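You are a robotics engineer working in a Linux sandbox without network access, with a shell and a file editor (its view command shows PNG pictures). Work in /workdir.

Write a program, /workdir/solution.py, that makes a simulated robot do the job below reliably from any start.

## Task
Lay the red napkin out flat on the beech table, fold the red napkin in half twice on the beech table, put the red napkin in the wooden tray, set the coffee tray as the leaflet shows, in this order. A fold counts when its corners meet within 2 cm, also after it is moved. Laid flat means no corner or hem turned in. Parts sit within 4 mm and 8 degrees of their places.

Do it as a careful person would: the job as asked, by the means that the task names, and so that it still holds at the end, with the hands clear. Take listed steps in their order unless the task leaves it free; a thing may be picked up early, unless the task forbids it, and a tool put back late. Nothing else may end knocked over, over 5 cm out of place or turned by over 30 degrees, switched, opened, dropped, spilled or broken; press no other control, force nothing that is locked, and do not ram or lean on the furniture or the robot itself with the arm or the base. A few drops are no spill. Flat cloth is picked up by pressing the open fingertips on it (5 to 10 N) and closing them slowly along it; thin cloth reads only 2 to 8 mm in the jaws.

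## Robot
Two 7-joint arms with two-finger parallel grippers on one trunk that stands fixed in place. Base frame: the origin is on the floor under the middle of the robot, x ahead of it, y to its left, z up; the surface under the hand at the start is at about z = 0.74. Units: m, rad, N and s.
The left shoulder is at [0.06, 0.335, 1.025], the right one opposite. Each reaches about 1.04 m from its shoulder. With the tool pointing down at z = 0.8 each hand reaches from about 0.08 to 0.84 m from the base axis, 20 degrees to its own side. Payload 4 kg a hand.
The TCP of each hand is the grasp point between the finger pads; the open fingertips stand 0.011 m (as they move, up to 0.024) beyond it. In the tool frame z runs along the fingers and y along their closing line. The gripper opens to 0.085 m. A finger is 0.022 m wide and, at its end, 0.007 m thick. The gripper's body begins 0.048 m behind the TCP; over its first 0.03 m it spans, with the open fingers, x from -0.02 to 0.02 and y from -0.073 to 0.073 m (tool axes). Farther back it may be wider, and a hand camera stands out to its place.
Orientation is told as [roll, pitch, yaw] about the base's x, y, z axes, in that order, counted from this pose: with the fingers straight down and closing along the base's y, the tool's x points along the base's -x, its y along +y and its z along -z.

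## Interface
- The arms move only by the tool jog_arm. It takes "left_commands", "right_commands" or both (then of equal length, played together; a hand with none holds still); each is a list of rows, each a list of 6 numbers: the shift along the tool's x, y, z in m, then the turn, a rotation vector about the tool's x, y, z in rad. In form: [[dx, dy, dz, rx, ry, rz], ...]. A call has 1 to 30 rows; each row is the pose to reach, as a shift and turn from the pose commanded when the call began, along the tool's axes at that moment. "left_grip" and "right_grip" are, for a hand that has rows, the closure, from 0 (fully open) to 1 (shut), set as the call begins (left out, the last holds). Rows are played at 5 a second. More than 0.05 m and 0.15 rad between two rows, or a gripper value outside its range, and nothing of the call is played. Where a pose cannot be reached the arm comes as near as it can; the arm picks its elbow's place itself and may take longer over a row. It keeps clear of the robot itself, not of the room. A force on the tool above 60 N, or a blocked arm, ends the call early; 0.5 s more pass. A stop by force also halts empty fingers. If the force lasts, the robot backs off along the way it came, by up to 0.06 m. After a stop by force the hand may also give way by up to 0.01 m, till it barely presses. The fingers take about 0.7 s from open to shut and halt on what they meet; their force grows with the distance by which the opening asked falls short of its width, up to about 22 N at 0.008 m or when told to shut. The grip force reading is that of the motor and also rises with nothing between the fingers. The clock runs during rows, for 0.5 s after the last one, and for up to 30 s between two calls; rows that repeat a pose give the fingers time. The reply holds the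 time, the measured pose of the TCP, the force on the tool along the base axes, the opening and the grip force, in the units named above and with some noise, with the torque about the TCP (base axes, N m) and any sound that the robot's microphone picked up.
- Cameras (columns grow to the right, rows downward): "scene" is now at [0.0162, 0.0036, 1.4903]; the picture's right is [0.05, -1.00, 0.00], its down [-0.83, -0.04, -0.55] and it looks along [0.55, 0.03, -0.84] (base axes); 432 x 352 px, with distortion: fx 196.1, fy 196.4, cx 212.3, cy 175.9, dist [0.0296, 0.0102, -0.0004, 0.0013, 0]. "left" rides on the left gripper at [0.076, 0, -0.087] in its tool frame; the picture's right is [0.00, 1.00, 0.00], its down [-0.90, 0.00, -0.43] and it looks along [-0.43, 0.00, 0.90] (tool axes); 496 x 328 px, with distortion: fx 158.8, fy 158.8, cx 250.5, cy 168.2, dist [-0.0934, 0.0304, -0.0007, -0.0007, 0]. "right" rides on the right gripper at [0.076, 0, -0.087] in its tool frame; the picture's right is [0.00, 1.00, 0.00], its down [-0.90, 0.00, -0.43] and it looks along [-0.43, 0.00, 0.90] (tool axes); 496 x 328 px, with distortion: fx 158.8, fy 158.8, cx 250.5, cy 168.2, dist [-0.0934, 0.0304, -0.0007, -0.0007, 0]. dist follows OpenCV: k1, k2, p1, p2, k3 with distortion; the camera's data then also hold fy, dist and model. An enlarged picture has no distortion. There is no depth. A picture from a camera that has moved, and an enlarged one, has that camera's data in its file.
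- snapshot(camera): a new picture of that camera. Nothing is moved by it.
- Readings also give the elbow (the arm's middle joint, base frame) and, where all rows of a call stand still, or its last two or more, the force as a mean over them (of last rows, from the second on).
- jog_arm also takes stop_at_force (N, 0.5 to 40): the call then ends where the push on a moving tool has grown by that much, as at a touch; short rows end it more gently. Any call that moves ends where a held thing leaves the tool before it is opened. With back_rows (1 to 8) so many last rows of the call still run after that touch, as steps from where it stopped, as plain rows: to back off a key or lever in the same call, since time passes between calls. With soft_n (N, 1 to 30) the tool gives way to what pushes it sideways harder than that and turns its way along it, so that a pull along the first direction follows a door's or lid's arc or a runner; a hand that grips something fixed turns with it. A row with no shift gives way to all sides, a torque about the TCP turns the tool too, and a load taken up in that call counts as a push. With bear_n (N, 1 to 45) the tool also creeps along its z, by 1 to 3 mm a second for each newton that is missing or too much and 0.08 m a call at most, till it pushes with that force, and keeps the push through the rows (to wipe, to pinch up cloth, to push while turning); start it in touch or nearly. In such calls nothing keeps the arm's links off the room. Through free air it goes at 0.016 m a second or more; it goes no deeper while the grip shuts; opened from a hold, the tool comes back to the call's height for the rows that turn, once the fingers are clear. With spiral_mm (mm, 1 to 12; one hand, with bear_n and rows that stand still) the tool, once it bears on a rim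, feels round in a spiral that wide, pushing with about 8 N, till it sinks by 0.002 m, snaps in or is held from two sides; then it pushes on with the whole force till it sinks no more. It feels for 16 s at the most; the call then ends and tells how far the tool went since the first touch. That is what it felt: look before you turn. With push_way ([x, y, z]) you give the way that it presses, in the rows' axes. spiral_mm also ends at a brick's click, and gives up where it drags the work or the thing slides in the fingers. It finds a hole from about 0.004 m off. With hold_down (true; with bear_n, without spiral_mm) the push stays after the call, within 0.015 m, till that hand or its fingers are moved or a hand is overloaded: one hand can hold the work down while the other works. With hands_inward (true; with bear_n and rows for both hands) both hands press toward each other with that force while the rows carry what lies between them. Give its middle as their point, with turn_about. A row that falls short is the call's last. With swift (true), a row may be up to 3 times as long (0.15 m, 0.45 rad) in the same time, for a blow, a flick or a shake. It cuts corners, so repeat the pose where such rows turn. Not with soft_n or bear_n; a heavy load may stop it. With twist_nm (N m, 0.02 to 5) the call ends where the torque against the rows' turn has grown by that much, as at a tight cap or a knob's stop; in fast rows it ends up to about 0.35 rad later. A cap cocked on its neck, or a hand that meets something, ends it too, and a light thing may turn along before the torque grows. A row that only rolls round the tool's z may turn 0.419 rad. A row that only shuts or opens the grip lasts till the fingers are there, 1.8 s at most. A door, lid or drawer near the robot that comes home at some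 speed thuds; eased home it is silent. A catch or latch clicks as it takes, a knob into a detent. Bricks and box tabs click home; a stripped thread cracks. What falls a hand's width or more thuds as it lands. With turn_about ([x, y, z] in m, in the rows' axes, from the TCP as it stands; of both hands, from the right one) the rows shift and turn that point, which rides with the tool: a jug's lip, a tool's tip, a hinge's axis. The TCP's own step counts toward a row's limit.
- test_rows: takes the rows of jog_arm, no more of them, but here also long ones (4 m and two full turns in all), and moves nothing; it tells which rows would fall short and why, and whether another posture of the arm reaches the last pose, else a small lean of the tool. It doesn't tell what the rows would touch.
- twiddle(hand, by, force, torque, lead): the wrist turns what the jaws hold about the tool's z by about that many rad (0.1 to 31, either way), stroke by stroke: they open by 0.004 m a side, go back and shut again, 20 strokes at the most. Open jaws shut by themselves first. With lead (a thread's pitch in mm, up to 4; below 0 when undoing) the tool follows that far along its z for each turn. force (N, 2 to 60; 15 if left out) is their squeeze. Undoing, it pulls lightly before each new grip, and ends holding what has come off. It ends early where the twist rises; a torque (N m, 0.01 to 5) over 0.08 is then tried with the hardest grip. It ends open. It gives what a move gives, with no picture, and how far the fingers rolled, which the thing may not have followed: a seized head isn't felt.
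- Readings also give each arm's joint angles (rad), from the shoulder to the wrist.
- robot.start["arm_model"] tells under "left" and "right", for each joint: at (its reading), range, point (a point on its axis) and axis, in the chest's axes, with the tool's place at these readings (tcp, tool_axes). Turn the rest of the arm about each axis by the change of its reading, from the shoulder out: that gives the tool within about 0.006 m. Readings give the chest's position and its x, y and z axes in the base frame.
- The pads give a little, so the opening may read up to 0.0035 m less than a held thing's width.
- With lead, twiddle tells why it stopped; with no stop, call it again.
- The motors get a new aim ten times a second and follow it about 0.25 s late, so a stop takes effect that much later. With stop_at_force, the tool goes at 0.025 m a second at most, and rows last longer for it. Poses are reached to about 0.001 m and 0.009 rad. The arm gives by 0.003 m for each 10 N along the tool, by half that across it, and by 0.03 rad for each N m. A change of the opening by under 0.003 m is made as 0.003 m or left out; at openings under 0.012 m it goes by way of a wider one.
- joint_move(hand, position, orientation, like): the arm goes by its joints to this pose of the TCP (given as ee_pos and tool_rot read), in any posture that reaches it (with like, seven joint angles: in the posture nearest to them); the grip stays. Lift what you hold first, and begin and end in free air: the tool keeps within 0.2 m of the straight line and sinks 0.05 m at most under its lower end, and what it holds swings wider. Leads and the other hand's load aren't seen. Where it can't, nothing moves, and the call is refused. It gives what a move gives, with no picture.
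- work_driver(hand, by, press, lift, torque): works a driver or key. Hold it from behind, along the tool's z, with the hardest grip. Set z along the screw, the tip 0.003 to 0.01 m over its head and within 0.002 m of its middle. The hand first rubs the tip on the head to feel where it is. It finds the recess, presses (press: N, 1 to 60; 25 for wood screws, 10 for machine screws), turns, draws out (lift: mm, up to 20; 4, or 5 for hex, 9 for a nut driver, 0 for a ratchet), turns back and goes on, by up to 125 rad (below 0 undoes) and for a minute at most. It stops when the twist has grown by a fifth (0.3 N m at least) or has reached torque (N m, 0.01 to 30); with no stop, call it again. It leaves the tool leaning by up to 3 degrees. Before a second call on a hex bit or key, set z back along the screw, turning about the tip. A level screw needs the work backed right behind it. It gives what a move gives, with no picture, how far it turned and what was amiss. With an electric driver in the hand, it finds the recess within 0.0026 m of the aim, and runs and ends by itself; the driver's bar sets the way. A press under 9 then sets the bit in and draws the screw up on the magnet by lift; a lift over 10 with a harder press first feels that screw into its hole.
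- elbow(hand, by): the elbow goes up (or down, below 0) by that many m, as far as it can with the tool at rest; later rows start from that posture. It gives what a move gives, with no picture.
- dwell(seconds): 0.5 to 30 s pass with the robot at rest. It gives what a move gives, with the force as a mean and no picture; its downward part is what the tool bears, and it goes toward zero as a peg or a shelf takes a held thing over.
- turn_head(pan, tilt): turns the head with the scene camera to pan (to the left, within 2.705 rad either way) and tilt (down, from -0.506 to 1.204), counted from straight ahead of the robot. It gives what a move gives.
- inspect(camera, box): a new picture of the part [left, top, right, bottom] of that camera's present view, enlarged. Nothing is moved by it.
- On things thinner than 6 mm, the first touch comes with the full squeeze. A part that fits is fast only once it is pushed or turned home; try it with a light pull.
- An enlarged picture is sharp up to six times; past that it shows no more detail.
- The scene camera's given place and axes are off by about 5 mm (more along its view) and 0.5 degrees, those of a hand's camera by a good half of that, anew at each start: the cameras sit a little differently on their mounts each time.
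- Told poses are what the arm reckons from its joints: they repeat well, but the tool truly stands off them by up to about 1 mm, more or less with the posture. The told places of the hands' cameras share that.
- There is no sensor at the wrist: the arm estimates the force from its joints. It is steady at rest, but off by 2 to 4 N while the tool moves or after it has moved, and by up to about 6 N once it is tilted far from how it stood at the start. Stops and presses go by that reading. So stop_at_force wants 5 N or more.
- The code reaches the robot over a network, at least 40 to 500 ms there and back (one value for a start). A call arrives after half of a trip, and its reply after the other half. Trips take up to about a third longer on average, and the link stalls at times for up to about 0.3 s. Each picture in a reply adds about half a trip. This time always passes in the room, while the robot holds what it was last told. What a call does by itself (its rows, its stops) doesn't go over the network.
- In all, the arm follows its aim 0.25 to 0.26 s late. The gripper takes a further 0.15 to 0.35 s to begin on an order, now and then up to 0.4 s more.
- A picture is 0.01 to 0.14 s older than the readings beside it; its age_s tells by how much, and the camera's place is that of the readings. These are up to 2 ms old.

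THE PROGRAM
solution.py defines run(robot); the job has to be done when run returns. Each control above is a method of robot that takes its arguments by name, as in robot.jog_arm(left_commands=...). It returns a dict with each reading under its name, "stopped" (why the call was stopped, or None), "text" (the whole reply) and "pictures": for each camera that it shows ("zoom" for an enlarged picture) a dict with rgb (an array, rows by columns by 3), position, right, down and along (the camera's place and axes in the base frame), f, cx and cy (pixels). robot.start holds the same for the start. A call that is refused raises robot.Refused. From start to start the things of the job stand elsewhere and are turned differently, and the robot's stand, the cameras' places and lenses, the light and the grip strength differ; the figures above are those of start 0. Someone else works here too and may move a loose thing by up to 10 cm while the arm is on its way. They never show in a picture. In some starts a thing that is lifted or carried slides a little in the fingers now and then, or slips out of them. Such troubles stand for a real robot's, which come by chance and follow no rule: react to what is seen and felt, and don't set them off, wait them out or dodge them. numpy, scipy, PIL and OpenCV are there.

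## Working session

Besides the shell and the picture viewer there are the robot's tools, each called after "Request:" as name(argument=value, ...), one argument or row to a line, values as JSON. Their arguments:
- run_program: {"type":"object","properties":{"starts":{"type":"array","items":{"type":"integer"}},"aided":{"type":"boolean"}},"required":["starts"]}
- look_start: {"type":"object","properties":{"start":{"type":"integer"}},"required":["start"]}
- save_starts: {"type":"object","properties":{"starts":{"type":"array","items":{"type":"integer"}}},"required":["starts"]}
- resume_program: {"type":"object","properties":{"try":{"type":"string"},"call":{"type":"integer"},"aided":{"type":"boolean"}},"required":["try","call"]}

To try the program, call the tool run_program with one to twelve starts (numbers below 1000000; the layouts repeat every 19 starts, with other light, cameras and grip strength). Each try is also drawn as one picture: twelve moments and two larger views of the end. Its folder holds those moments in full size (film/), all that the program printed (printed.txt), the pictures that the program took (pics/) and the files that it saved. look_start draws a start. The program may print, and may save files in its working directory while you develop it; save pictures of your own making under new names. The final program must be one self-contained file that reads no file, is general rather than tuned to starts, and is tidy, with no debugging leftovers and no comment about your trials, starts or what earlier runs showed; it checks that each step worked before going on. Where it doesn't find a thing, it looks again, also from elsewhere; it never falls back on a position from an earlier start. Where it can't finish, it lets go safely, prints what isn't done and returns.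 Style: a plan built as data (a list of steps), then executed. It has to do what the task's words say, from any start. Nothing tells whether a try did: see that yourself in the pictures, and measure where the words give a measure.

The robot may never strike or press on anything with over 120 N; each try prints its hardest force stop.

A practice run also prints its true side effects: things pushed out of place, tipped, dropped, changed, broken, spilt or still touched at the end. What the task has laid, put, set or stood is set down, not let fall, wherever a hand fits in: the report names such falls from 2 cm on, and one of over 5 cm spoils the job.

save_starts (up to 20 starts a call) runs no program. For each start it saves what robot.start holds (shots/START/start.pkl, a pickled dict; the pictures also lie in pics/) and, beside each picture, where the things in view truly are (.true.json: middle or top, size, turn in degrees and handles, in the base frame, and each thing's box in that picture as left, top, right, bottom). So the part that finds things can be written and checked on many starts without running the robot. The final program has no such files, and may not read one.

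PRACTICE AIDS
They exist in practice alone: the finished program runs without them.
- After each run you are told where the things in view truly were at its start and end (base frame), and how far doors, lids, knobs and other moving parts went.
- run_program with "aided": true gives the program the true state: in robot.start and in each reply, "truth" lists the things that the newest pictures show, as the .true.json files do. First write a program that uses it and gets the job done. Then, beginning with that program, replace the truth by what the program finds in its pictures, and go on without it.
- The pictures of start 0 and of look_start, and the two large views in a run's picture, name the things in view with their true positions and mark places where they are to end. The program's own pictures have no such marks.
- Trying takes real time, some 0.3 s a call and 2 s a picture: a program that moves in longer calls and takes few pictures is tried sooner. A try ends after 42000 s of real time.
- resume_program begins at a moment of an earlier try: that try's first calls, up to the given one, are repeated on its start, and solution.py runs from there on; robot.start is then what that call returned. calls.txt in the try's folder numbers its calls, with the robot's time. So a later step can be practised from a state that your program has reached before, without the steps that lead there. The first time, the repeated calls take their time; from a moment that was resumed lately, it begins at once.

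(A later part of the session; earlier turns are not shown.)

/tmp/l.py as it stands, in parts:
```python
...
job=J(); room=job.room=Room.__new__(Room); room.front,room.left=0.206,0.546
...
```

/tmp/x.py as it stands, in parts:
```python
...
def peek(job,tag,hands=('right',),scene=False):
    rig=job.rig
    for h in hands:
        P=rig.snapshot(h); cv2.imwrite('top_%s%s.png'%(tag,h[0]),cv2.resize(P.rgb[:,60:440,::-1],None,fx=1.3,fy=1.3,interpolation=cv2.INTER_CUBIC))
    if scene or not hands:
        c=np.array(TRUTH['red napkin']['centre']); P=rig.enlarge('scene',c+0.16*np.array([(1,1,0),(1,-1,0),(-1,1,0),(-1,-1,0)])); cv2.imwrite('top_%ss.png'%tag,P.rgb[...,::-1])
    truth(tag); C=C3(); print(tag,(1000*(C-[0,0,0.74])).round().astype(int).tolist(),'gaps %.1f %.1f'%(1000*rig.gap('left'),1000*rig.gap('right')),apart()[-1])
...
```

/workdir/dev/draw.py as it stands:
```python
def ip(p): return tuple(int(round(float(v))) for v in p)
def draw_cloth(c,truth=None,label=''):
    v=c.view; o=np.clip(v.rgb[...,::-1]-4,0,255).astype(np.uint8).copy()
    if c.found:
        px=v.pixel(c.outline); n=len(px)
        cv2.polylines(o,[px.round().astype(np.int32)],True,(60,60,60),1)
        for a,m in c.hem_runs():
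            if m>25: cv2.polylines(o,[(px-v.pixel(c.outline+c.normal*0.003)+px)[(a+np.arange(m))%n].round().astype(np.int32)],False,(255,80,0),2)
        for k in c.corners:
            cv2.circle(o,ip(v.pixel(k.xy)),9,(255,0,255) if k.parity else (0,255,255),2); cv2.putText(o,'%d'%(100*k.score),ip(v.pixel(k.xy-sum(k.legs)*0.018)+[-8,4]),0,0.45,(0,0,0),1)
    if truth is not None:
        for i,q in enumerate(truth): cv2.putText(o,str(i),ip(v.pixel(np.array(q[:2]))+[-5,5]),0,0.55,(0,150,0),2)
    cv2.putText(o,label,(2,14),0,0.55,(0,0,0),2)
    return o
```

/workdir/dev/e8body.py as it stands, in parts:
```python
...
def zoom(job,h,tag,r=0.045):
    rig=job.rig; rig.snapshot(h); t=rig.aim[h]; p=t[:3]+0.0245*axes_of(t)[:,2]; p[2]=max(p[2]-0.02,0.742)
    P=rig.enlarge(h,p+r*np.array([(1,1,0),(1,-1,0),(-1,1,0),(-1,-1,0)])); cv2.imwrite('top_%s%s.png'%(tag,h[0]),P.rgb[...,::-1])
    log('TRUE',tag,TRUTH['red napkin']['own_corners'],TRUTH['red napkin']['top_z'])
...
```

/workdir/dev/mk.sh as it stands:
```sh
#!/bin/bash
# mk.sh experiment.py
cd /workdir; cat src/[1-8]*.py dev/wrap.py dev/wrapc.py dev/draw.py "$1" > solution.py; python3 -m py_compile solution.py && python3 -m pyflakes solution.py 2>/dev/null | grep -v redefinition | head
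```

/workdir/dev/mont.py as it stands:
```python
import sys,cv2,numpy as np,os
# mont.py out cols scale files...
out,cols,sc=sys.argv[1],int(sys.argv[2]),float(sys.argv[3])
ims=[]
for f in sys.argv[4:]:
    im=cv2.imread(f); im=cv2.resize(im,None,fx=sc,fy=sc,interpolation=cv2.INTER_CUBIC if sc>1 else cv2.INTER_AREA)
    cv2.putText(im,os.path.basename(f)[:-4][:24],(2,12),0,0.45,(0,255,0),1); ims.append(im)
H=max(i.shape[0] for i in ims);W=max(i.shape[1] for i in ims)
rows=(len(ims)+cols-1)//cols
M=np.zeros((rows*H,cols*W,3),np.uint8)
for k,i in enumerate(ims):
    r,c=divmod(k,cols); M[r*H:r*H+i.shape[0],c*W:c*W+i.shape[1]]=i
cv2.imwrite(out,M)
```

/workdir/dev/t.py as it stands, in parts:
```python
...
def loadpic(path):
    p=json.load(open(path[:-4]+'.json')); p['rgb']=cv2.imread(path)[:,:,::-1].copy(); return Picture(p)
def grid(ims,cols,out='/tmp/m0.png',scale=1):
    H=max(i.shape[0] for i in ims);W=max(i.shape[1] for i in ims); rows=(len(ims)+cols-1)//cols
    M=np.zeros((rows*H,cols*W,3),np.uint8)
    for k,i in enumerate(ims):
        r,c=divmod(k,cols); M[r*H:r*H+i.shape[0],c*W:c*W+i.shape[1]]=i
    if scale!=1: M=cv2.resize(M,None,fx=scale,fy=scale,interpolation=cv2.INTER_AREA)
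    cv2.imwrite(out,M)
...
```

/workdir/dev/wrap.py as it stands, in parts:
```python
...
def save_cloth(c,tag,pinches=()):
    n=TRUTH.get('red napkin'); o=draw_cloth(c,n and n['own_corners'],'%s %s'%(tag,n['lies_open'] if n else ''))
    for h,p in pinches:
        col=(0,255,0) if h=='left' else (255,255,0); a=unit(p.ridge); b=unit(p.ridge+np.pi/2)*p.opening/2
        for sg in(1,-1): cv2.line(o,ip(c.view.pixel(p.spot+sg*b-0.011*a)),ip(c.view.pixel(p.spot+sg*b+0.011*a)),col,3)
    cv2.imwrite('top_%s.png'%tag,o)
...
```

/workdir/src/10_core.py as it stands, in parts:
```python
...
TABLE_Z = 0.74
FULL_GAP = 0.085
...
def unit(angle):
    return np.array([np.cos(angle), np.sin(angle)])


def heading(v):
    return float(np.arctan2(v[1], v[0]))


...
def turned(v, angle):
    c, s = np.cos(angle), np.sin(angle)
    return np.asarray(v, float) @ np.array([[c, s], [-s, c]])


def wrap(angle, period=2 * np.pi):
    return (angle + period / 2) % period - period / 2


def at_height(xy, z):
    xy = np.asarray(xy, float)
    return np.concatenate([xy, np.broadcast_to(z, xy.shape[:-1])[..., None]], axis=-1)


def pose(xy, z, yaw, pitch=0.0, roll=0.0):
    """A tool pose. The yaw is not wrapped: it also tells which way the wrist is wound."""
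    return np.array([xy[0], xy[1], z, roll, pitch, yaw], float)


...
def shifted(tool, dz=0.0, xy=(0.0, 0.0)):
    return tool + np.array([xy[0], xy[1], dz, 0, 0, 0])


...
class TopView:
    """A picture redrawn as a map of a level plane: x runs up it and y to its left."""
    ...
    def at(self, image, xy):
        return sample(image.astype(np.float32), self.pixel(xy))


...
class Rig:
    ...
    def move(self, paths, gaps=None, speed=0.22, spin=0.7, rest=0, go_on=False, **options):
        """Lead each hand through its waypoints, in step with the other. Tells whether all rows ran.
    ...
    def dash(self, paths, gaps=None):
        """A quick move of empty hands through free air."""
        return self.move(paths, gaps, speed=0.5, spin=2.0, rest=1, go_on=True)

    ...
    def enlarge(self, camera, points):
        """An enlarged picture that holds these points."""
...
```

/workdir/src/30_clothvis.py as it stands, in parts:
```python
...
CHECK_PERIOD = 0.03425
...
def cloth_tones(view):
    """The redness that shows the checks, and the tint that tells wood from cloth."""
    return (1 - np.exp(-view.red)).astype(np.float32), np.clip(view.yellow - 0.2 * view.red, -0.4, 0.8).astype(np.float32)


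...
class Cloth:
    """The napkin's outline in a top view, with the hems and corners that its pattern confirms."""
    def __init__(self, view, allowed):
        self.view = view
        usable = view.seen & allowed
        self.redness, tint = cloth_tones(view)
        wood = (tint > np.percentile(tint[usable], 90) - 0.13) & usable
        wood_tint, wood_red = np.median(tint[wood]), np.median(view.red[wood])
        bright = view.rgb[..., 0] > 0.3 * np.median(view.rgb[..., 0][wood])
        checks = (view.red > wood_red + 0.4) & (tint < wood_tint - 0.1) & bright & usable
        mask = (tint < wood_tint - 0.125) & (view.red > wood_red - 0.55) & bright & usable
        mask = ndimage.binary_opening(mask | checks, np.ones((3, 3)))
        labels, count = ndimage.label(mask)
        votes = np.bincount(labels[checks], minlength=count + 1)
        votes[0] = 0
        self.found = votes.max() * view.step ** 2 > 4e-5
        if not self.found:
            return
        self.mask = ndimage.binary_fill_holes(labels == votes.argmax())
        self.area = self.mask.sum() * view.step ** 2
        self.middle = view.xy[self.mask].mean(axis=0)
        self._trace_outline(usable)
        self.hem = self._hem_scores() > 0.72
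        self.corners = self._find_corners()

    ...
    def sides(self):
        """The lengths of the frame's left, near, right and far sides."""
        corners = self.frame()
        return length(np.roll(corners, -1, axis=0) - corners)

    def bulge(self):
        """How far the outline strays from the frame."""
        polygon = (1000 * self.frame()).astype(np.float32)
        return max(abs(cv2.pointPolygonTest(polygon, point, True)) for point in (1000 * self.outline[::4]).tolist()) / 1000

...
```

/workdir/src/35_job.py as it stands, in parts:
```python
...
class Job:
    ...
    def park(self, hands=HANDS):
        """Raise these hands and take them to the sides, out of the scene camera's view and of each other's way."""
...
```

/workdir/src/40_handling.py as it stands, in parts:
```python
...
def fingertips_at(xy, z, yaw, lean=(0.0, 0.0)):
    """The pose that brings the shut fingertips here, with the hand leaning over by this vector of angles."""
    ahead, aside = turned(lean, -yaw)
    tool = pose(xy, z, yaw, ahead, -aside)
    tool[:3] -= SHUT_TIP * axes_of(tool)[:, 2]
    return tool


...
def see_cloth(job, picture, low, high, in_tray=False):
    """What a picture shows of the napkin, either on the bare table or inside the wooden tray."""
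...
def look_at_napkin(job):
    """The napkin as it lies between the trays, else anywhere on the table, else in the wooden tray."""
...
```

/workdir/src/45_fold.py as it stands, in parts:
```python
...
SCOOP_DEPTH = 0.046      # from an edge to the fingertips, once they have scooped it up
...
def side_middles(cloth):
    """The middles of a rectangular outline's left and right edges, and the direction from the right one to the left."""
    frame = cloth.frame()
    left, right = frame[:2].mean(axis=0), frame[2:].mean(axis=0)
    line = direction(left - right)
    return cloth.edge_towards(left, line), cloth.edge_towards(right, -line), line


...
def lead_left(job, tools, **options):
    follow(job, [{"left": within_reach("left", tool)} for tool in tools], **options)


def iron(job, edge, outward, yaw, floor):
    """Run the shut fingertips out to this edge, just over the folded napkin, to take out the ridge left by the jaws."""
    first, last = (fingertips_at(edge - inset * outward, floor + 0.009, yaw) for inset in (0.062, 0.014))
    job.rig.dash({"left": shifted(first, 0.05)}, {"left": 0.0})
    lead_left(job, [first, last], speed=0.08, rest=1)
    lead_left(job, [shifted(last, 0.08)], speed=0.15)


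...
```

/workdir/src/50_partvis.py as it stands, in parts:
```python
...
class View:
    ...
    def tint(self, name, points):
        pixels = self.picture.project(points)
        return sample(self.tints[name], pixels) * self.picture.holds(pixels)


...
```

View /tmp/m.png

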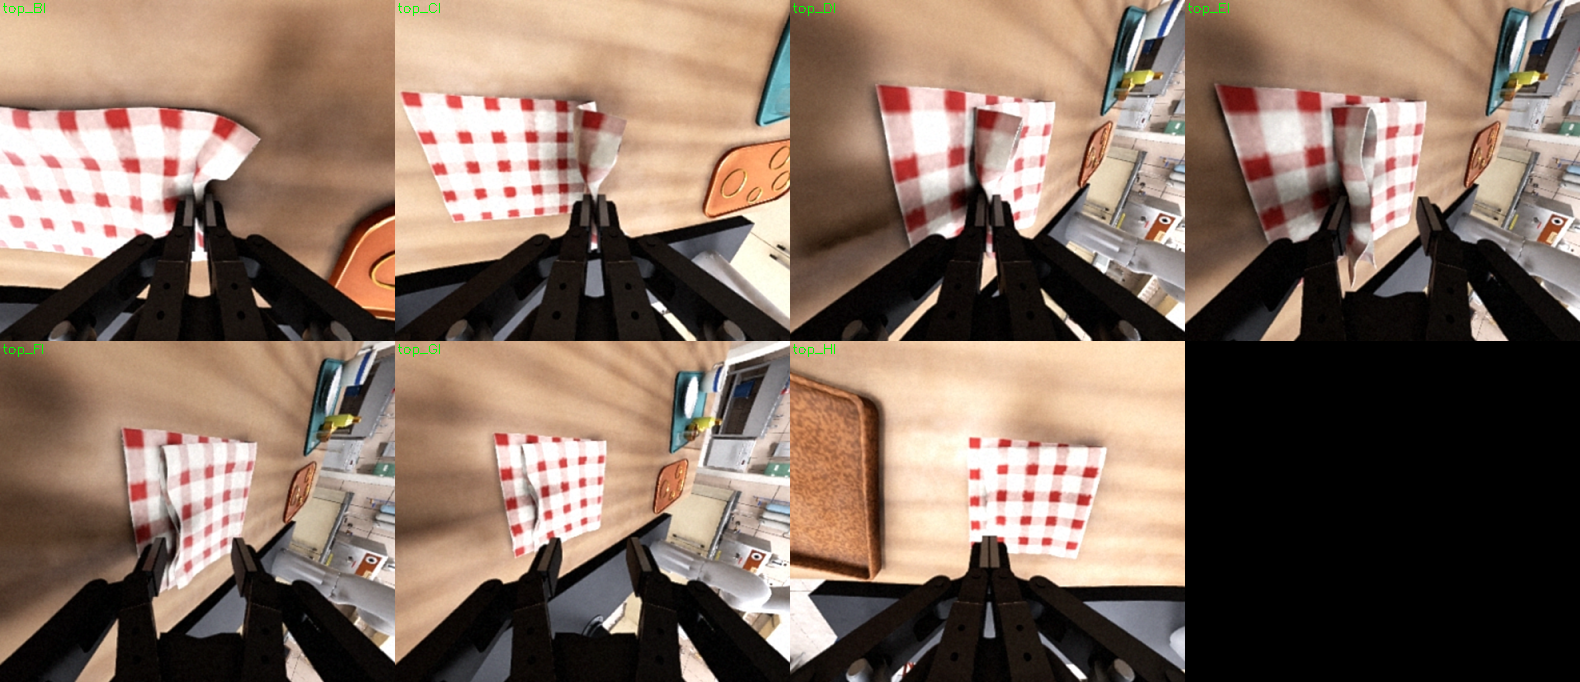

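```bash
cd /workdir; grep -E "LOOK|INTO|TRUE" runs/023_start33/log.txt | cut -c1-200
cat > dev/x1.py <<'EOF'
def width(job,crease,line,tag):
    rig=job.rig
    low,high=crease-(0.13,0.06),crease+(0.13,0.22)
    P=rig.enlarge("right",at_height([low,high,(low[0],high[1]),(high[0],low[1])],TABLE_Z))
    c=see_cloth(job,P,low,high); a=(c.outline-crease)@line
    save_cloth(c,tag+'r'); print('W %s %.4f..%.4f = %.4f'%(tag,*np.percentile(a,[8,97]),np.ptp(np.percentile(a,[8,97]))), 'ptp %.4f'%np.ptp(a))
    return np.ptp(np.percentile(a,[8,97]))
def body(job):
    rig=job.rig; h='left'; line=unit(np.pi/2+0.015); yaw=np.pi+0.015
    rig.aim[h][5]=np.pi
    tips=np.array([0.356,-0.107]); radius=0.1015; crease=tips+radius*line
    ARC=[(-1.0,0.775,0.0),(-0.75,0.812,0.0),(-0.4,0.832,0.1),(0.0,0.838,0.25),(0.4,0.828,0.45),(0.8,0.79,0.65),(1.0,0.757,0.8)]
    P=[fingertips_at(crease + part * radius * line, z, yaw, lean * line) for part, z, lean in ARC]
    lead_left(job,P,speed=0.12,rest=1)
    rig.dash({'right':pose(crease-0.076*line,1.03,heading(line)-np.pi)},{'right':FULL_GAP}); peek(job,'D',(h,))
    for k in range(2):
        W=width(job,crease,line,'D%d'%k); d=np.clip(2*(W-0.140),-0.02,0.025)
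        rig.move({h:shifted(rig.aim[h],xy=d*line)},speed=0.05,rest=1)
    width(job,crease,line,'D2'); peek(job,'D3',(h,))
    lean=0.8
    for gap in (0.025, 0.05):
        rig.move({"left": shifted(rig.aim["left"], 0.0125 * np.sin(lean), -0.0125 * np.cos(lean) * line)}, {"left": gap}, speed=0.03, go_on=True)
    width(job,crease,line,'E')
    rig.move({"left": shifted(rig.aim["left"], 0.003, 0.04 * line)}, speed=0.06, go_on=True)
    rig.move({"left": shifted(rig.aim["left"], 0.08, 0.01 * line)}, speed=0.15, go_on=True); peek(job,'G',(h,)); width(job,crease,line,'G')
    job.park(['right'])
    iron(job, crease + (radius + SCOOP_DEPTH) * line, line, yaw, TABLE_Z); peek(job,'H',(h,))
    c=look_at_napkin(job); print(c.sides(),c.bulge())
EOF
cat dev/x0.py dev/x1.py > /tmp/x.py; dev/mk.sh /tmp/x.py
```

```text
LOOK 01 call 4 t 146.6 area 0.503 hem 0.96 sides [.149,.294,.147,.293] bulge 0.003 blunt [1,3,3,-1] corners [([.428,.148],.93,0),([.281,.148],.92,0),([.285,-.146],.88,1),([.431,-.146],.92,1)]
TRUE 01 0.52 0.751 [[.286,-.15,.741],[.286,-.15,.743],[.283,.146,.742],[.283,.145,.741]] [0,1,295,295,296,296]
LOOK 02 call 21 t 176.8 area 0.256 hem 0.45 sides [.145,.15,.147,.15] bulge 0.008 blunt [2,0,5,-4] corners [([.426,.154],.75,0),([.282,.156],.84,0)]
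TRUE 02 0.27 0.761 [[.283,.128,.748],[.285,.138,.743],[.283,.154,.742],[.283,.153,.741]] [1,10,15,16,24,25]
LOOK 03 call 25 t 180.8 area 0.257 hem 0.45 sides [.145,.15,.147,.15] bulge 0.008 blunt [1,1,5,-4] corners [([.426,.155],.76,0),([.281,.156],.82,0)]
TRUE 03 0.27 0.761 [[.283,.128,.748],[.285,.138,.743],[.283,.154,.742],[.283,.153,.741]] [1,10,15,16,24,25]
LOOK 04 call 29 t 188.4 area 0.257 hem 0.45 sides [.145,.15,.148,.15] bulge 0.007 blunt [1,0,5,-3] corners [([.426,.155],.75,0),([.281,.156],.82,0)]
TRUE 04 0.27 0.761 [[.283,.128,.748],[.285,.138,.743],[.283,.154,.742],[.283,.153,.741]] [1,10,15,16,24,25]
LOOK 05 call 33 t 195.3 area 0.257 hem 0.45 sides [.145,.15,.148,.15] bulge 0.007 blunt [2,1,5,-3] corners [([.426,.155],.75,0),([.282,.156],.83,0)]
TRUE 05 0.27 0.761 [[.283,.128,.748],[.285,.138,.743],[.283,.154,.742],[.283,.153,.741]] [1,10,15,16,24,25]
INTO 06 call 51 t 223.2 area 0.265 hem 0.56 sides [.151,.154,.152,.144] bulge 0.010 blunt [0,2,4,2] corners []
TRUE 06 0.26 0.765 [[.404,.461,.754],[.407,.461,.754],[.419,.465,.746],[.418,.468,.746]] [2,3,12,13,15,15]
INTO 07 call 64 t 238.0 area 0.265 hem 0.50 sides [.15,.153,.153,.145] bulge 0.009 blunt [0,2,2,3] corners []
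TRUE 07 0.26 0.764 [[.404,.36,.754],[.407,.36,.755],[.418,.364,.747],[.418,.367,.746]] [2,3,11,13,14,15]
```

Request:
resume_program(
  try="022_start33",
  call=96,
  aided=true,
)

```text
start 33: the program ran to its end; ended at 185 s after 25 calls; force stops 0; side effects: guest basket was pushed out of place; picture: runs/026_start33/film.png
truly, at the start (base frame, m): red napkin middle [0.363, -0.114, 0.758], its own corners [[0.373, -0.104, 0.741], [0.487, -0.116, 0.742], [0.338, -0.164, 0.773], [0.219, -0.091, 0.741]], 27% lying open; beech table top [0.6, -0.07, 0.74], turned -90.0 degrees; wooden tray inside top [0.376, 0.291, 0.745], turned -103.0 degrees; copper coffee tray middle [0.303, -0.367, 0.745], turned -84.0 degrees; coffee saucer middle [0.543, -0.323, 0.754], turned -75.0 degrees; small water tumbler middle [0.443, -0.32, 0.78], turned -75.0 degrees; brass sweet dish middle [0.468, -0.398, 0.757], turned -75.0 degrees; lemon cologne bottle middle [0.502, -0.451, 0.784], turned -75.0 degrees; guest cup middle [0.618, -0.442, 0.772], turned -17.0 degrees; domed dish lid middle [0.498, -0.513, 0.767], turned -75.0 degrees; crockery tray middle [0.526, -0.402, 0.744], turned -75.0 degrees; coffee tray leaflet middle [0.737, -0.135, 0.873], turned -81.0 degrees; wooden tray middle [0.376, 0.291, 0.754], turned -103.0 degrees
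truly, at the end (base frame, m): red napkin middle [0.349, 0.06, 0.744], its own corners [[0.282, 0.043, 0.745], [0.28, 0.045, 0.76], [0.283, 0.15, 0.742], [0.283, 0.149, 0.741]], 28% lying open; beech table top [0.6, -0.07, 0.74], turned -90.0 degrees; wooden tray inside top [0.375, 0.388, 0.745], turned -103.0 degrees; copper coffee tray middle [0.303, -0.367, 0.745], turned -84.0 degrees; coffee saucer middle [0.543, -0.323, 0.754], turned -75.0 degrees; small water tumbler middle [0.443, -0.32, 0.78], turned -75.0 degrees; brass sweet dish middle [0.468, -0.398, 0.757], turned -75.0 degrees; lemon cologne bottle middle [0.502, -0.451, 0.784], turned -75.0 degrees; guest cup middle [0.618, -0.442, 0.772], turned -17.0 degrees; domed dish lid middle [0.498, -0.513, 0.767], turned -75.0 degrees; wooden tray middle [0.375, 0.388, 0.754], turned -103.0 degrees; crockery tray middle [0.526, -0.402, 0.744], turned -75.0 degrees
D [[293, 69, 30], [295, 71, 31], [283, 150, 2], [283, 149, 1]] gaps 3.6 85.1 81
W D0 0.0119..0.1239 = 0.1119 ptp 0.1288
W D1 0.0130..0.1498 = 0.1368 ptp 0.1477
W D2 0.0093..0.1473 = 0.1380 ptp 0.1512
D3 [[284, 54, 15], [289, 53, 22], [283, 150, 2], [283, 149, 1]] gaps 3.6 85.1 97
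W E 0.0063..0.1557 = 0.1494 ptp 0.1637
G [[282, 43, 5], [280, 45, 20], [283, 150, 2], [283, 149, 1]] gaps 50.5 85.1 107
W G 0.0050..0.1540 = 0.1490 ptp 0.1635
H [[282, 43, 5], [280, 45, 20], [283, 150, 2], [283, 149, 1]] gaps 0.0 85.1 107
[0.14537726 0.15888274 0.14726112 0.15275198] 0.0069282218199584085
```

```bash
cd /workdir; python3 dev/mont.py /tmp/m.png 5 0.7 runs/026_start33/top_{Dl,D0r,D1r,D2r,D3l,Er,Gl,Gr,Hl,01}.png
```

```text
(no output)
```

View /tmp/m.png

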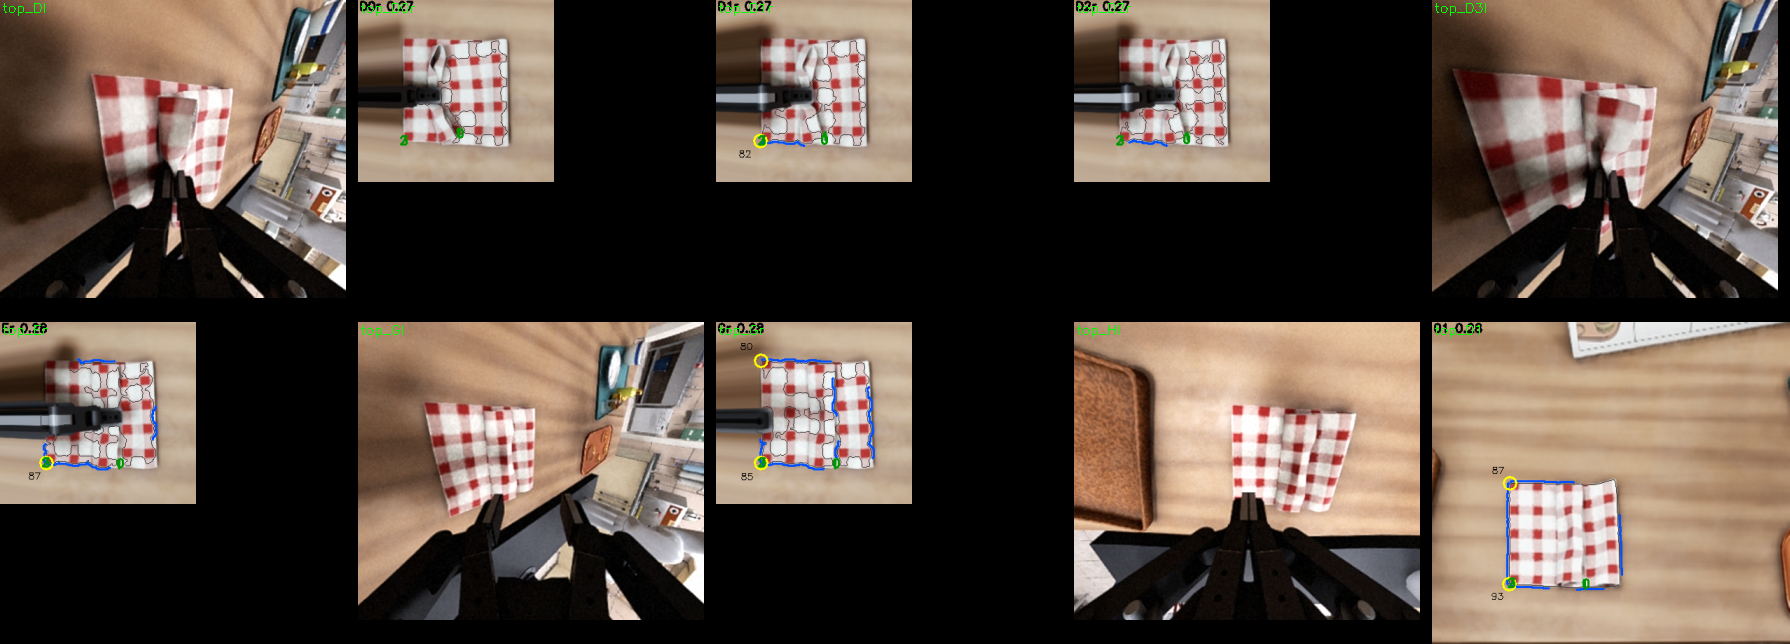

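```bash
cd /workdir; cat dev/t.py; ls runs/026_start33/pics; cat > /tmp/a.py <<'EOF'
exec(open('/workdir/dev/t.py').read())
import glob
for f in sorted(glob.glob('/workdir/runs/026_start33/pics/*zoom.png')):
    P=loadpic(f)
    v=TopView(P,(0.226,-0.066),(0.486,0.214)); red,tint=cloth_tones(v)
    wood=(v.xy[...,0]>0.44)|(v.xy[...,0]<0.27)|(v.xy[...,1]<-0.02)
    cl=(abs(v.xy[...,0]-0.356)<0.06)&(abs(v.xy[...,1]-0.04)<0.02)
    print(f[-14:],'wood',np.percentile(tint[wood&v.seen],[2,10,50,90]).round(2),'red',np.median(v.red[wood]).round(2),'cloth tint',np.percentile(tint[cl],[2,10,50,90,98]).round(2),'white rgb',np.median(v.rgb[cl&(v.red<0.08)],axis=0),'wood',np.median(v.rgb[wood],axis=0))
EOF
python3 /tmp/a.py
```

```text
import sys,json,glob,pickle,os,importlib.util,time
import numpy as np,cv2
def build(*parts):
    ns={}
    exec(compile(''.join(open(f).read() for f in sorted(glob.glob('/workdir/src/*.py'))),'sol','exec'),ns); return ns
globals().update(build())
def loadpic(path):
    p=json.load(open(path[:-4]+'.json')); p['rgb']=cv2.imread(path)[:,:,::-1].copy(); return Picture(p)
def grid(ims,cols,out='/tmp/m0.png',scale=1):
    H=max(i.shape[0] for i in ims);W=max(i.shape[1] for i in ims); rows=(len(ims)+cols-1)//cols
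    M=np.zeros((rows*H,cols*W,3),np.uint8)
    for k,i in enumerate(ims):
        r,c=divmod(k,cols); M[r*H:r*H+i.shape[0],c*W:c*W+i.shape[1]]=i
    if scale!=1: M=cv2.resize(M,None,fx=scale,fy=scale,interpolation=cv2.INTER_AREA)
    cv2.imwrite(out,M)
exec(open('/workdir/dev/draw.py').read())
def picmap(d):
    """log call number -> picture file"""
    ns=[int(l.split()[0][1:]) for l in open(d+'/log.txt') if l.startswith('#') and l.split()[1] in('snapshot','inspect')]
    fs=[f for f in sorted(glob.glob(d+'/pics/*.png')) if not f.split('/')[-1].startswith('000')]
    return dict(zip(ns,fs[-len(ns):] if len(fs)>len(ns) else fs))
124_scene.json
124_scene.png
127_left.json
127_left.png
128_right.json
128_right.png
129_zoom.json
129_zoom.png
131_zoom.json
131_zoom.png
134_zoom.json
134_zoom.png
135_left.json
135_left.png
138_zoom.json
138_zoom.png
141_left.json
141_left.png
142_zoom.json
142_zoom.png
148_left.json
148_left.png
150_zoom.json
150_zoom.png
s/129_zoom.png wood [0.1  0.1  0.12 0.14] red 0.12 cloth tint [-0.19 -0.12 -0.01  0.    0.01] white rgb [222.13097 219.9168  219.62416] wood [191.40088 170.05905 146.66226]
s/131_zoom.png wood [0.09 0.1  0.12 0.14] red 0.11 cloth tint [-0.18 -0.11 -0.01  0.    0.01] white rgb [225.15244 222.4653  222.01886] wood [194.42578 173.03418 149.56976]
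s/134_zoom.png wood [0.09 0.1  0.12 0.14] red 0.11 cloth tint [-0.19 -0.1  -0.01  0.01  0.02] white rgb [226.11797 218.8194  218.01855] wood [195.6379  174.21179 151.11383]
s/138_zoom.png wood [0.09 0.1  0.12 0.14] red 0.11 cloth tint [-0.19 -0.11 -0.01  0.01  0.01] white rgb [221.60873 210.15363 209.37872] wood [195.26663 173.91809 151.0701 ]
s/142_zoom.png wood [0.1  0.1  0.12 0.14] red 0.12 cloth tint [-0.19 -0.12 -0.01  0.01  0.01] white rgb [234.2494  226.33249 225.7205 ] wood [200.2077  177.83871 153.99245]
s/150_zoom.png wood [0.11 0.12 0.15 0.18] red 0.15 cloth tint [-0.19 -0.14 -0.01  0.    0.01] white rgb [242.60031 234.54712 233.27863] wood [203.86829 176.18233 145.9118 ]
```

```bash
cd /workdir; python3 - <<'EOF'
import re
p='src/30_clothvis.py'; s=open(p).read()
old=s[s.index("        mask = (tint < wood_tint - 0.125)"):s.index("        mask = ndimage.binary_opening(mask | checks")]
new='''        whites = ndimage.maximum_filter(checks, 25) & (view.red < wood_red) & bright
        white_tint = np.percentile(tint[whites], 25) if whites.any() else -1.0
        paler = np.clip(0.55 * (wood_tint - white_tint), 0.05, 0.125)
        mask = (tint < wood_tint - paler) & (view.red > wood_red - 0.55) & bright & usable
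'''
s=s.replace(old,new); open(p,'w').write(s)
EOF
cat > /tmp/a.py <<'EOF'
exec(open('/workdir/dev/t.py').read())
import glob
ims=[]
for f in sorted(glob.glob('/workdir/runs/026_start33/pics/*zoom.png')):
    P=loadpic(f)
    v=TopView(P,(0.226,-0.066),(0.486,0.214)); c=Cloth(v,np.ones(v.seen.shape,bool)); a=c.outline[:,1]
    print(f[-14:],np.percentile(a,[0,8,97,100]).round(4),np.ptp(np.percentile(a,[8,97])).round(4),c.sides().round(3)); ims.append(draw_cloth(c,None,''))
grid(ims,6,'/tmp/m.png')
EOF
python3 /tmp/a.py
```

```text
s/129_zoom.png [-0.002 -0.001  0.148  0.148] 0.149 [0.146 0.138 0.152 0.149]
s/131_zoom.png [-0.002 -0.001  0.148  0.148] 0.149 [0.148 0.13  0.152 0.149]
s/134_zoom.png [-0.006 -0.005  0.148  0.154] 0.153 [0.146 0.136 0.152 0.151]
s/138_zoom.png [-0.011  -0.008   0.1515  0.154 ] 0.1595 [0.144 0.158 0.153 0.129]
s/142_zoom.png [-0.011 -0.009  0.148  0.153] 0.157 [0.144 0.158 0.153 0.152]
s/150_zoom.png [-0.017  -0.0151  0.142   0.142 ] 0.1571 [0.146 0.16  0.148 0.153]
```

```bash
cd /workdir; grep -n "jog_arm" runs/026_start33/calls.txt | sed -n '60,70p' | head -0; sed -n '96,104p' runs/026_start33/calls.txt
python3 - <<'EOF'
p='/workdir/dev/x1.py'; s=open(p).read()
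s=s.replace("d=np.clip(2*(W-0.140),-0.02,0.025)","d=np.clip(2*(W-0.141),-0.0,0.02)")
s=s.replace("width(job,crease,line,'E')","width(job,crease,line,'E'); peek(job,'E',(h,))")
open(p,'w').write(s)
EOF
cat dev/x0.py dev/x1.py > /tmp/x.py; dev/mk.sh /tmp/x.py
```

```text
96 158.0 s jog_arm
97 158.1 s snapshot
98 162.1 s jog_arm
99 164.1 s jog_arm
100 164.2 s snapshot
101 164.3 s snapshot
102 164.4 s inspect
103 165.6 s jog_arm
104 165.7 s inspect
```

Request:
resume_program(
  try="022_start33",
  call=96,
  aided=true,
)

```text
start 33: the program ran to its end; ended at 184 s after 26 calls; force stops 0; side effects: guest basket was pushed out of place; picture: runs/027_start33/film.png
truly, at the start (base frame, m): red napkin middle [0.363, -0.114, 0.758], its own corners [[0.373, -0.104, 0.741], [0.487, -0.116, 0.742], [0.338, -0.164, 0.773], [0.219, -0.091, 0.741]], 27% lying open; beech table top [0.6, -0.07, 0.74], turned -90.0 degrees; wooden tray inside top [0.376, 0.291, 0.745], turned -103.0 degrees; copper coffee tray middle [0.303, -0.367, 0.745], turned -84.0 degrees; coffee saucer middle [0.543, -0.323, 0.754], turned -75.0 degrees; small water tumbler middle [0.443, -0.32, 0.78], turned -75.0 degrees; brass sweet dish middle [0.468, -0.398, 0.757], turned -75.0 degrees; lemon cologne bottle middle [0.502, -0.451, 0.784], turned -75.0 degrees; guest cup middle [0.618, -0.442, 0.772], turned -17.0 degrees; domed dish lid middle [0.498, -0.513, 0.767], turned -75.0 degrees; crockery tray middle [0.526, -0.402, 0.744], turned -75.0 degrees; coffee tray leaflet middle [0.737, -0.135, 0.873], turned -81.0 degrees; wooden tray middle [0.376, 0.291, 0.754], turned -103.0 degrees
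truly, at the end (base frame, m): red napkin middle [0.349, 0.086, 0.744], its own corners [[0.279, 0.154, 0.749], [0.28, 0.163, 0.743], [0.282, 0.151, 0.742], [0.283, 0.149, 0.741]], 27% lying open; beech table top [0.6, -0.07, 0.74], turned -90.0 degrees; wooden tray inside top [0.375, 0.388, 0.745], turned -103.0 degrees; copper coffee tray middle [0.303, -0.367, 0.745], turned -84.0 degrees; coffee saucer middle [0.543, -0.323, 0.754], turned -75.0 degrees; small water tumbler middle [0.443, -0.32, 0.78], turned -75.0 degrees; brass sweet dish middle [0.468, -0.398, 0.757], turned -75.0 degrees; lemon cologne bottle middle [0.502, -0.451, 0.784], turned -75.0 degrees; guest cup middle [0.618, -0.442, 0.772], turned -17.0 degrees; domed dish lid middle [0.498, -0.513, 0.767], turned -75.0 degrees; wooden tray middle [0.375, 0.388, 0.754], turned -103.0 degrees; crockery tray middle [0.526, -0.402, 0.744], turned -75.0 degrees
D [[293, 69, 31], [295, 71, 32], [283, 150, 2], [283, 149, 1]] gaps 3.6 85.1 81
W D0 0.0063..0.1560 = 0.1497 ptp 0.1512
W D1 0.0093..0.1567 = 0.1474 ptp 0.1488
W D2 0.0203..0.1577 = 0.1373 ptp 0.1413
D3 [[292, 101, 34], [295, 102, 35], [283, 151, 2], [283, 149, 1]] gaps 3.6 85.1 50
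W E 0.0202..0.1610 = 0.1408 ptp 0.1420
E [[280, 118, 33], [281, 147, 34], [283, 151, 2], [283, 149, 1]] gaps 50.5 85.1 33
G [[279, 154, 9], [280, 163, 3], [282, 151, 2], [283, 149, 1]] gaps 50.5 85.1 14
W G 0.0201..0.1615 = 0.1414 ptp 0.1421
H [[279, 154, 9], [280, 163, 3], [282, 151, 2], [283, 149, 1]] gaps 0.0 85.1 14
[0.15023747 0.14954508 0.14721757 0.1473497 ] 0.008063840706386667
```

```bash
cd /workdir; python3 dev/mont.py /tmp/m.png 5 0.7 runs/027_start33/top_{D0r,D1r,D2r,D3l,Er,El,Gl,Gr,Hl,01}.png
```

```text
(no output)
```

View /tmp/m.png

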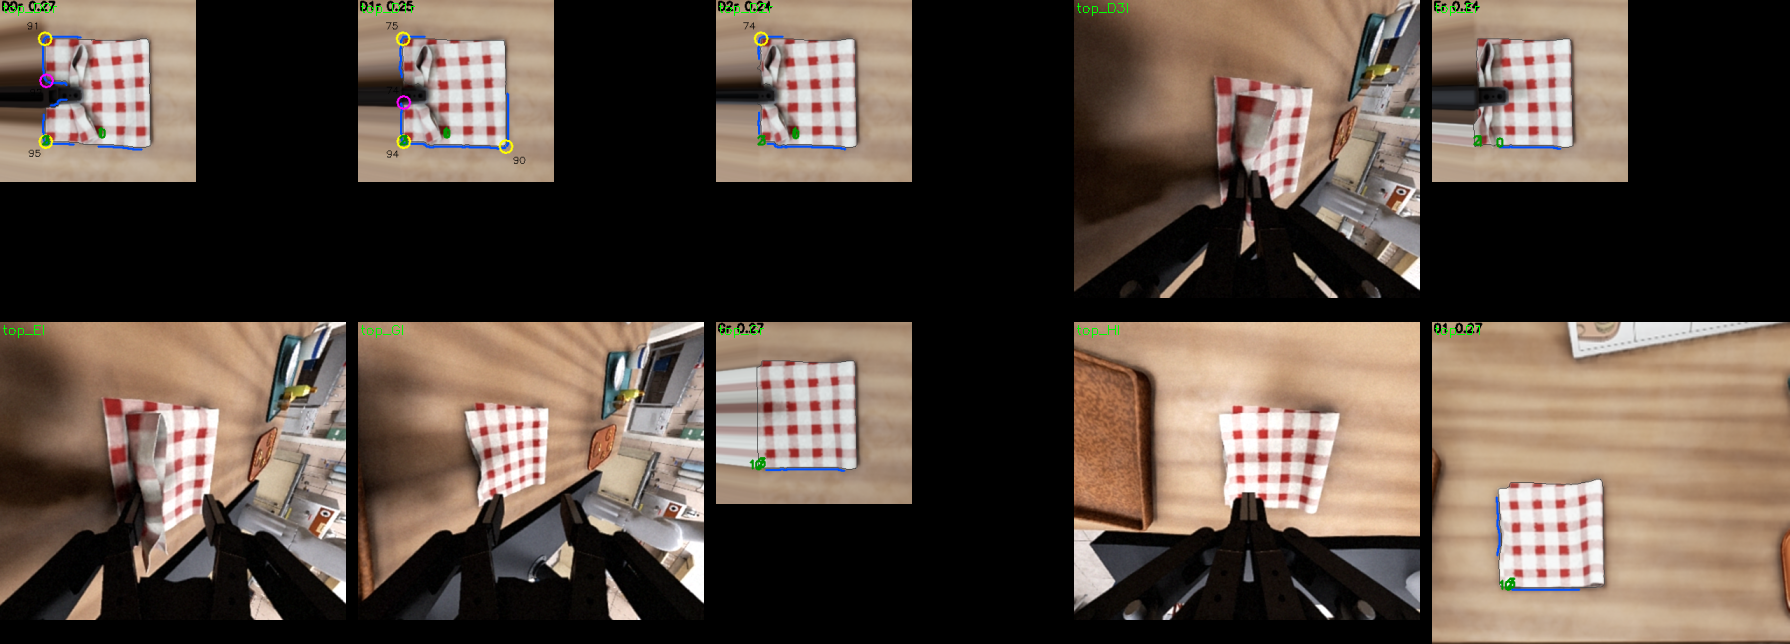

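```bash
cd /workdir; cat >> src/30_clothvis.py <<'EOF'

    def first_stripe(self, edge, inward, depth):
        """How far in from this point the red stripes begin, to within a period, going by the checks at this depth."""
        steps = np.linspace(-CHECK_PERIOD, CHECK_PERIOD, 64, endpoint=False)
        patch = edge + (depth + steps)[:, None, None] * inward + 0.5 * steps[:, None] * turned(inward, np.pi / 2)
        wave = self.view.at(self.redness, patch).mean(axis=1) @ np.exp(2j * np.pi * (depth + steps) / CHECK_PERIOD)
        return float(np.angle(wave)) * CHECK_PERIOD / (2 * np.pi)
EOF
cat > /tmp/a.py <<'EOF'
exec(open('/workdir/dev/t.py').read())
import glob
def C(f,lo=(0.226,-0.2),hi=(0.486,0.23),z=0.742):
    v=TopView(loadpic(f),lo,hi,z=z); return Cloth(v,np.ones(v.seen.shape,bool))
f=sorted(glob.glob('/workdir/runs/022_start33/pics/*zoom.png'))[-1]; c=C(f); L,R,line=side_middles(c)
print('strip',L,R,[round(c.first_stripe(R,line,d),4) for d in (0.04,0.07,0.103)],[round(c.first_stripe(L,-line,d),4) for d in (0.04,0.07,0.103)])
ref=c.first_stripe(R,line,0.103); ref2=c.first_stripe(R,line,0.04)
for f in sorted(glob.glob('/workdir/runs/027_start33/pics/*zoom.png'))+sorted(glob.glob('/workdir/runs/026_start33/pics/*zoom.png'))+sorted(glob.glob('/workdir/runs/023_start33/pics/*zoom.png'))[-6:-4]:
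    c=C(f); a=c.outline@line; top=np.percentile(a,97)
    e=c.middle+line*(top-c.middle@line); e0=c.middle+line*(0.1485-c.middle[1])
    print(f[-30:],'edge y %.4f'%e[1],'short far %.1f near %.1f | vs y=.1485: %.1f'%tuple(1000*wrap(v,CHECK_PERIOD) for v in (c.first_stripe(e,-line,0.103)-ref,c.first_stripe(e,-line,0.04)-ref2,c.first_stripe(e0,-line,0.103)-ref)))
EOF
python3 /tmp/a.py
```

```text
strip [0.35256608 0.13805434] [ 0.35590407 -0.15610322] [-0.0146, -0.0164, 0.0168] [0.0063, 0.0056, 0.0048]
/027_start33/pics/129_zoom.png edge y 0.1477 short far -15.1 near -16.9 | vs y=.1485: -14.3
/027_start33/pics/131_zoom.png edge y 0.1486 short far 3.8 near 2.3 | vs y=.1485: 3.7
/027_start33/pics/134_zoom.png edge y 0.1495 short far -9.7 near -8.5 | vs y=.1485: -10.9
/027_start33/pics/138_zoom.png edge y 0.1527 short far -5.8 near -2.6 | vs y=.1485: -10.6
/027_start33/pics/143_zoom.png edge y 0.1534 short far -5.1 near -4.6 | vs y=.1485: -10.8
/027_start33/pics/151_zoom.png edge y 0.1565 short far 4.3 near 4.9 | vs y=.1485: -3.7
/026_start33/pics/129_zoom.png edge y 0.1477 short far -15.1 near -16.6 | vs y=.1485: -14.3
/026_start33/pics/131_zoom.png edge y 0.1477 short far -14.0 near -11.2 | vs y=.1485: -13.0
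/026_start33/pics/134_zoom.png edge y 0.1485 short far -4.7 near 15.0 | vs y=.1485: -4.8
/026_start33/pics/138_zoom.png edge y 0.1516 short far -0.3 near 8.2 | vs y=.1485: -3.5
/026_start33/pics/142_zoom.png edge y 0.1485 short far -3.0 near -12.7 | vs y=.1485: -3.1
/026_start33/pics/150_zoom.png edge y 0.1426 short far -2.6 near -11.7 | vs y=.1485: 3.3
/023_start33/pics/133_zoom.png edge y 0.1466 short far -9.9 near -10.8 | vs y=.1485: -7.5
/023_start33/pics/137_zoom.png edge y 0.1466 short far -10.0 near -10.9 | vs y=.1485: -7.6
```

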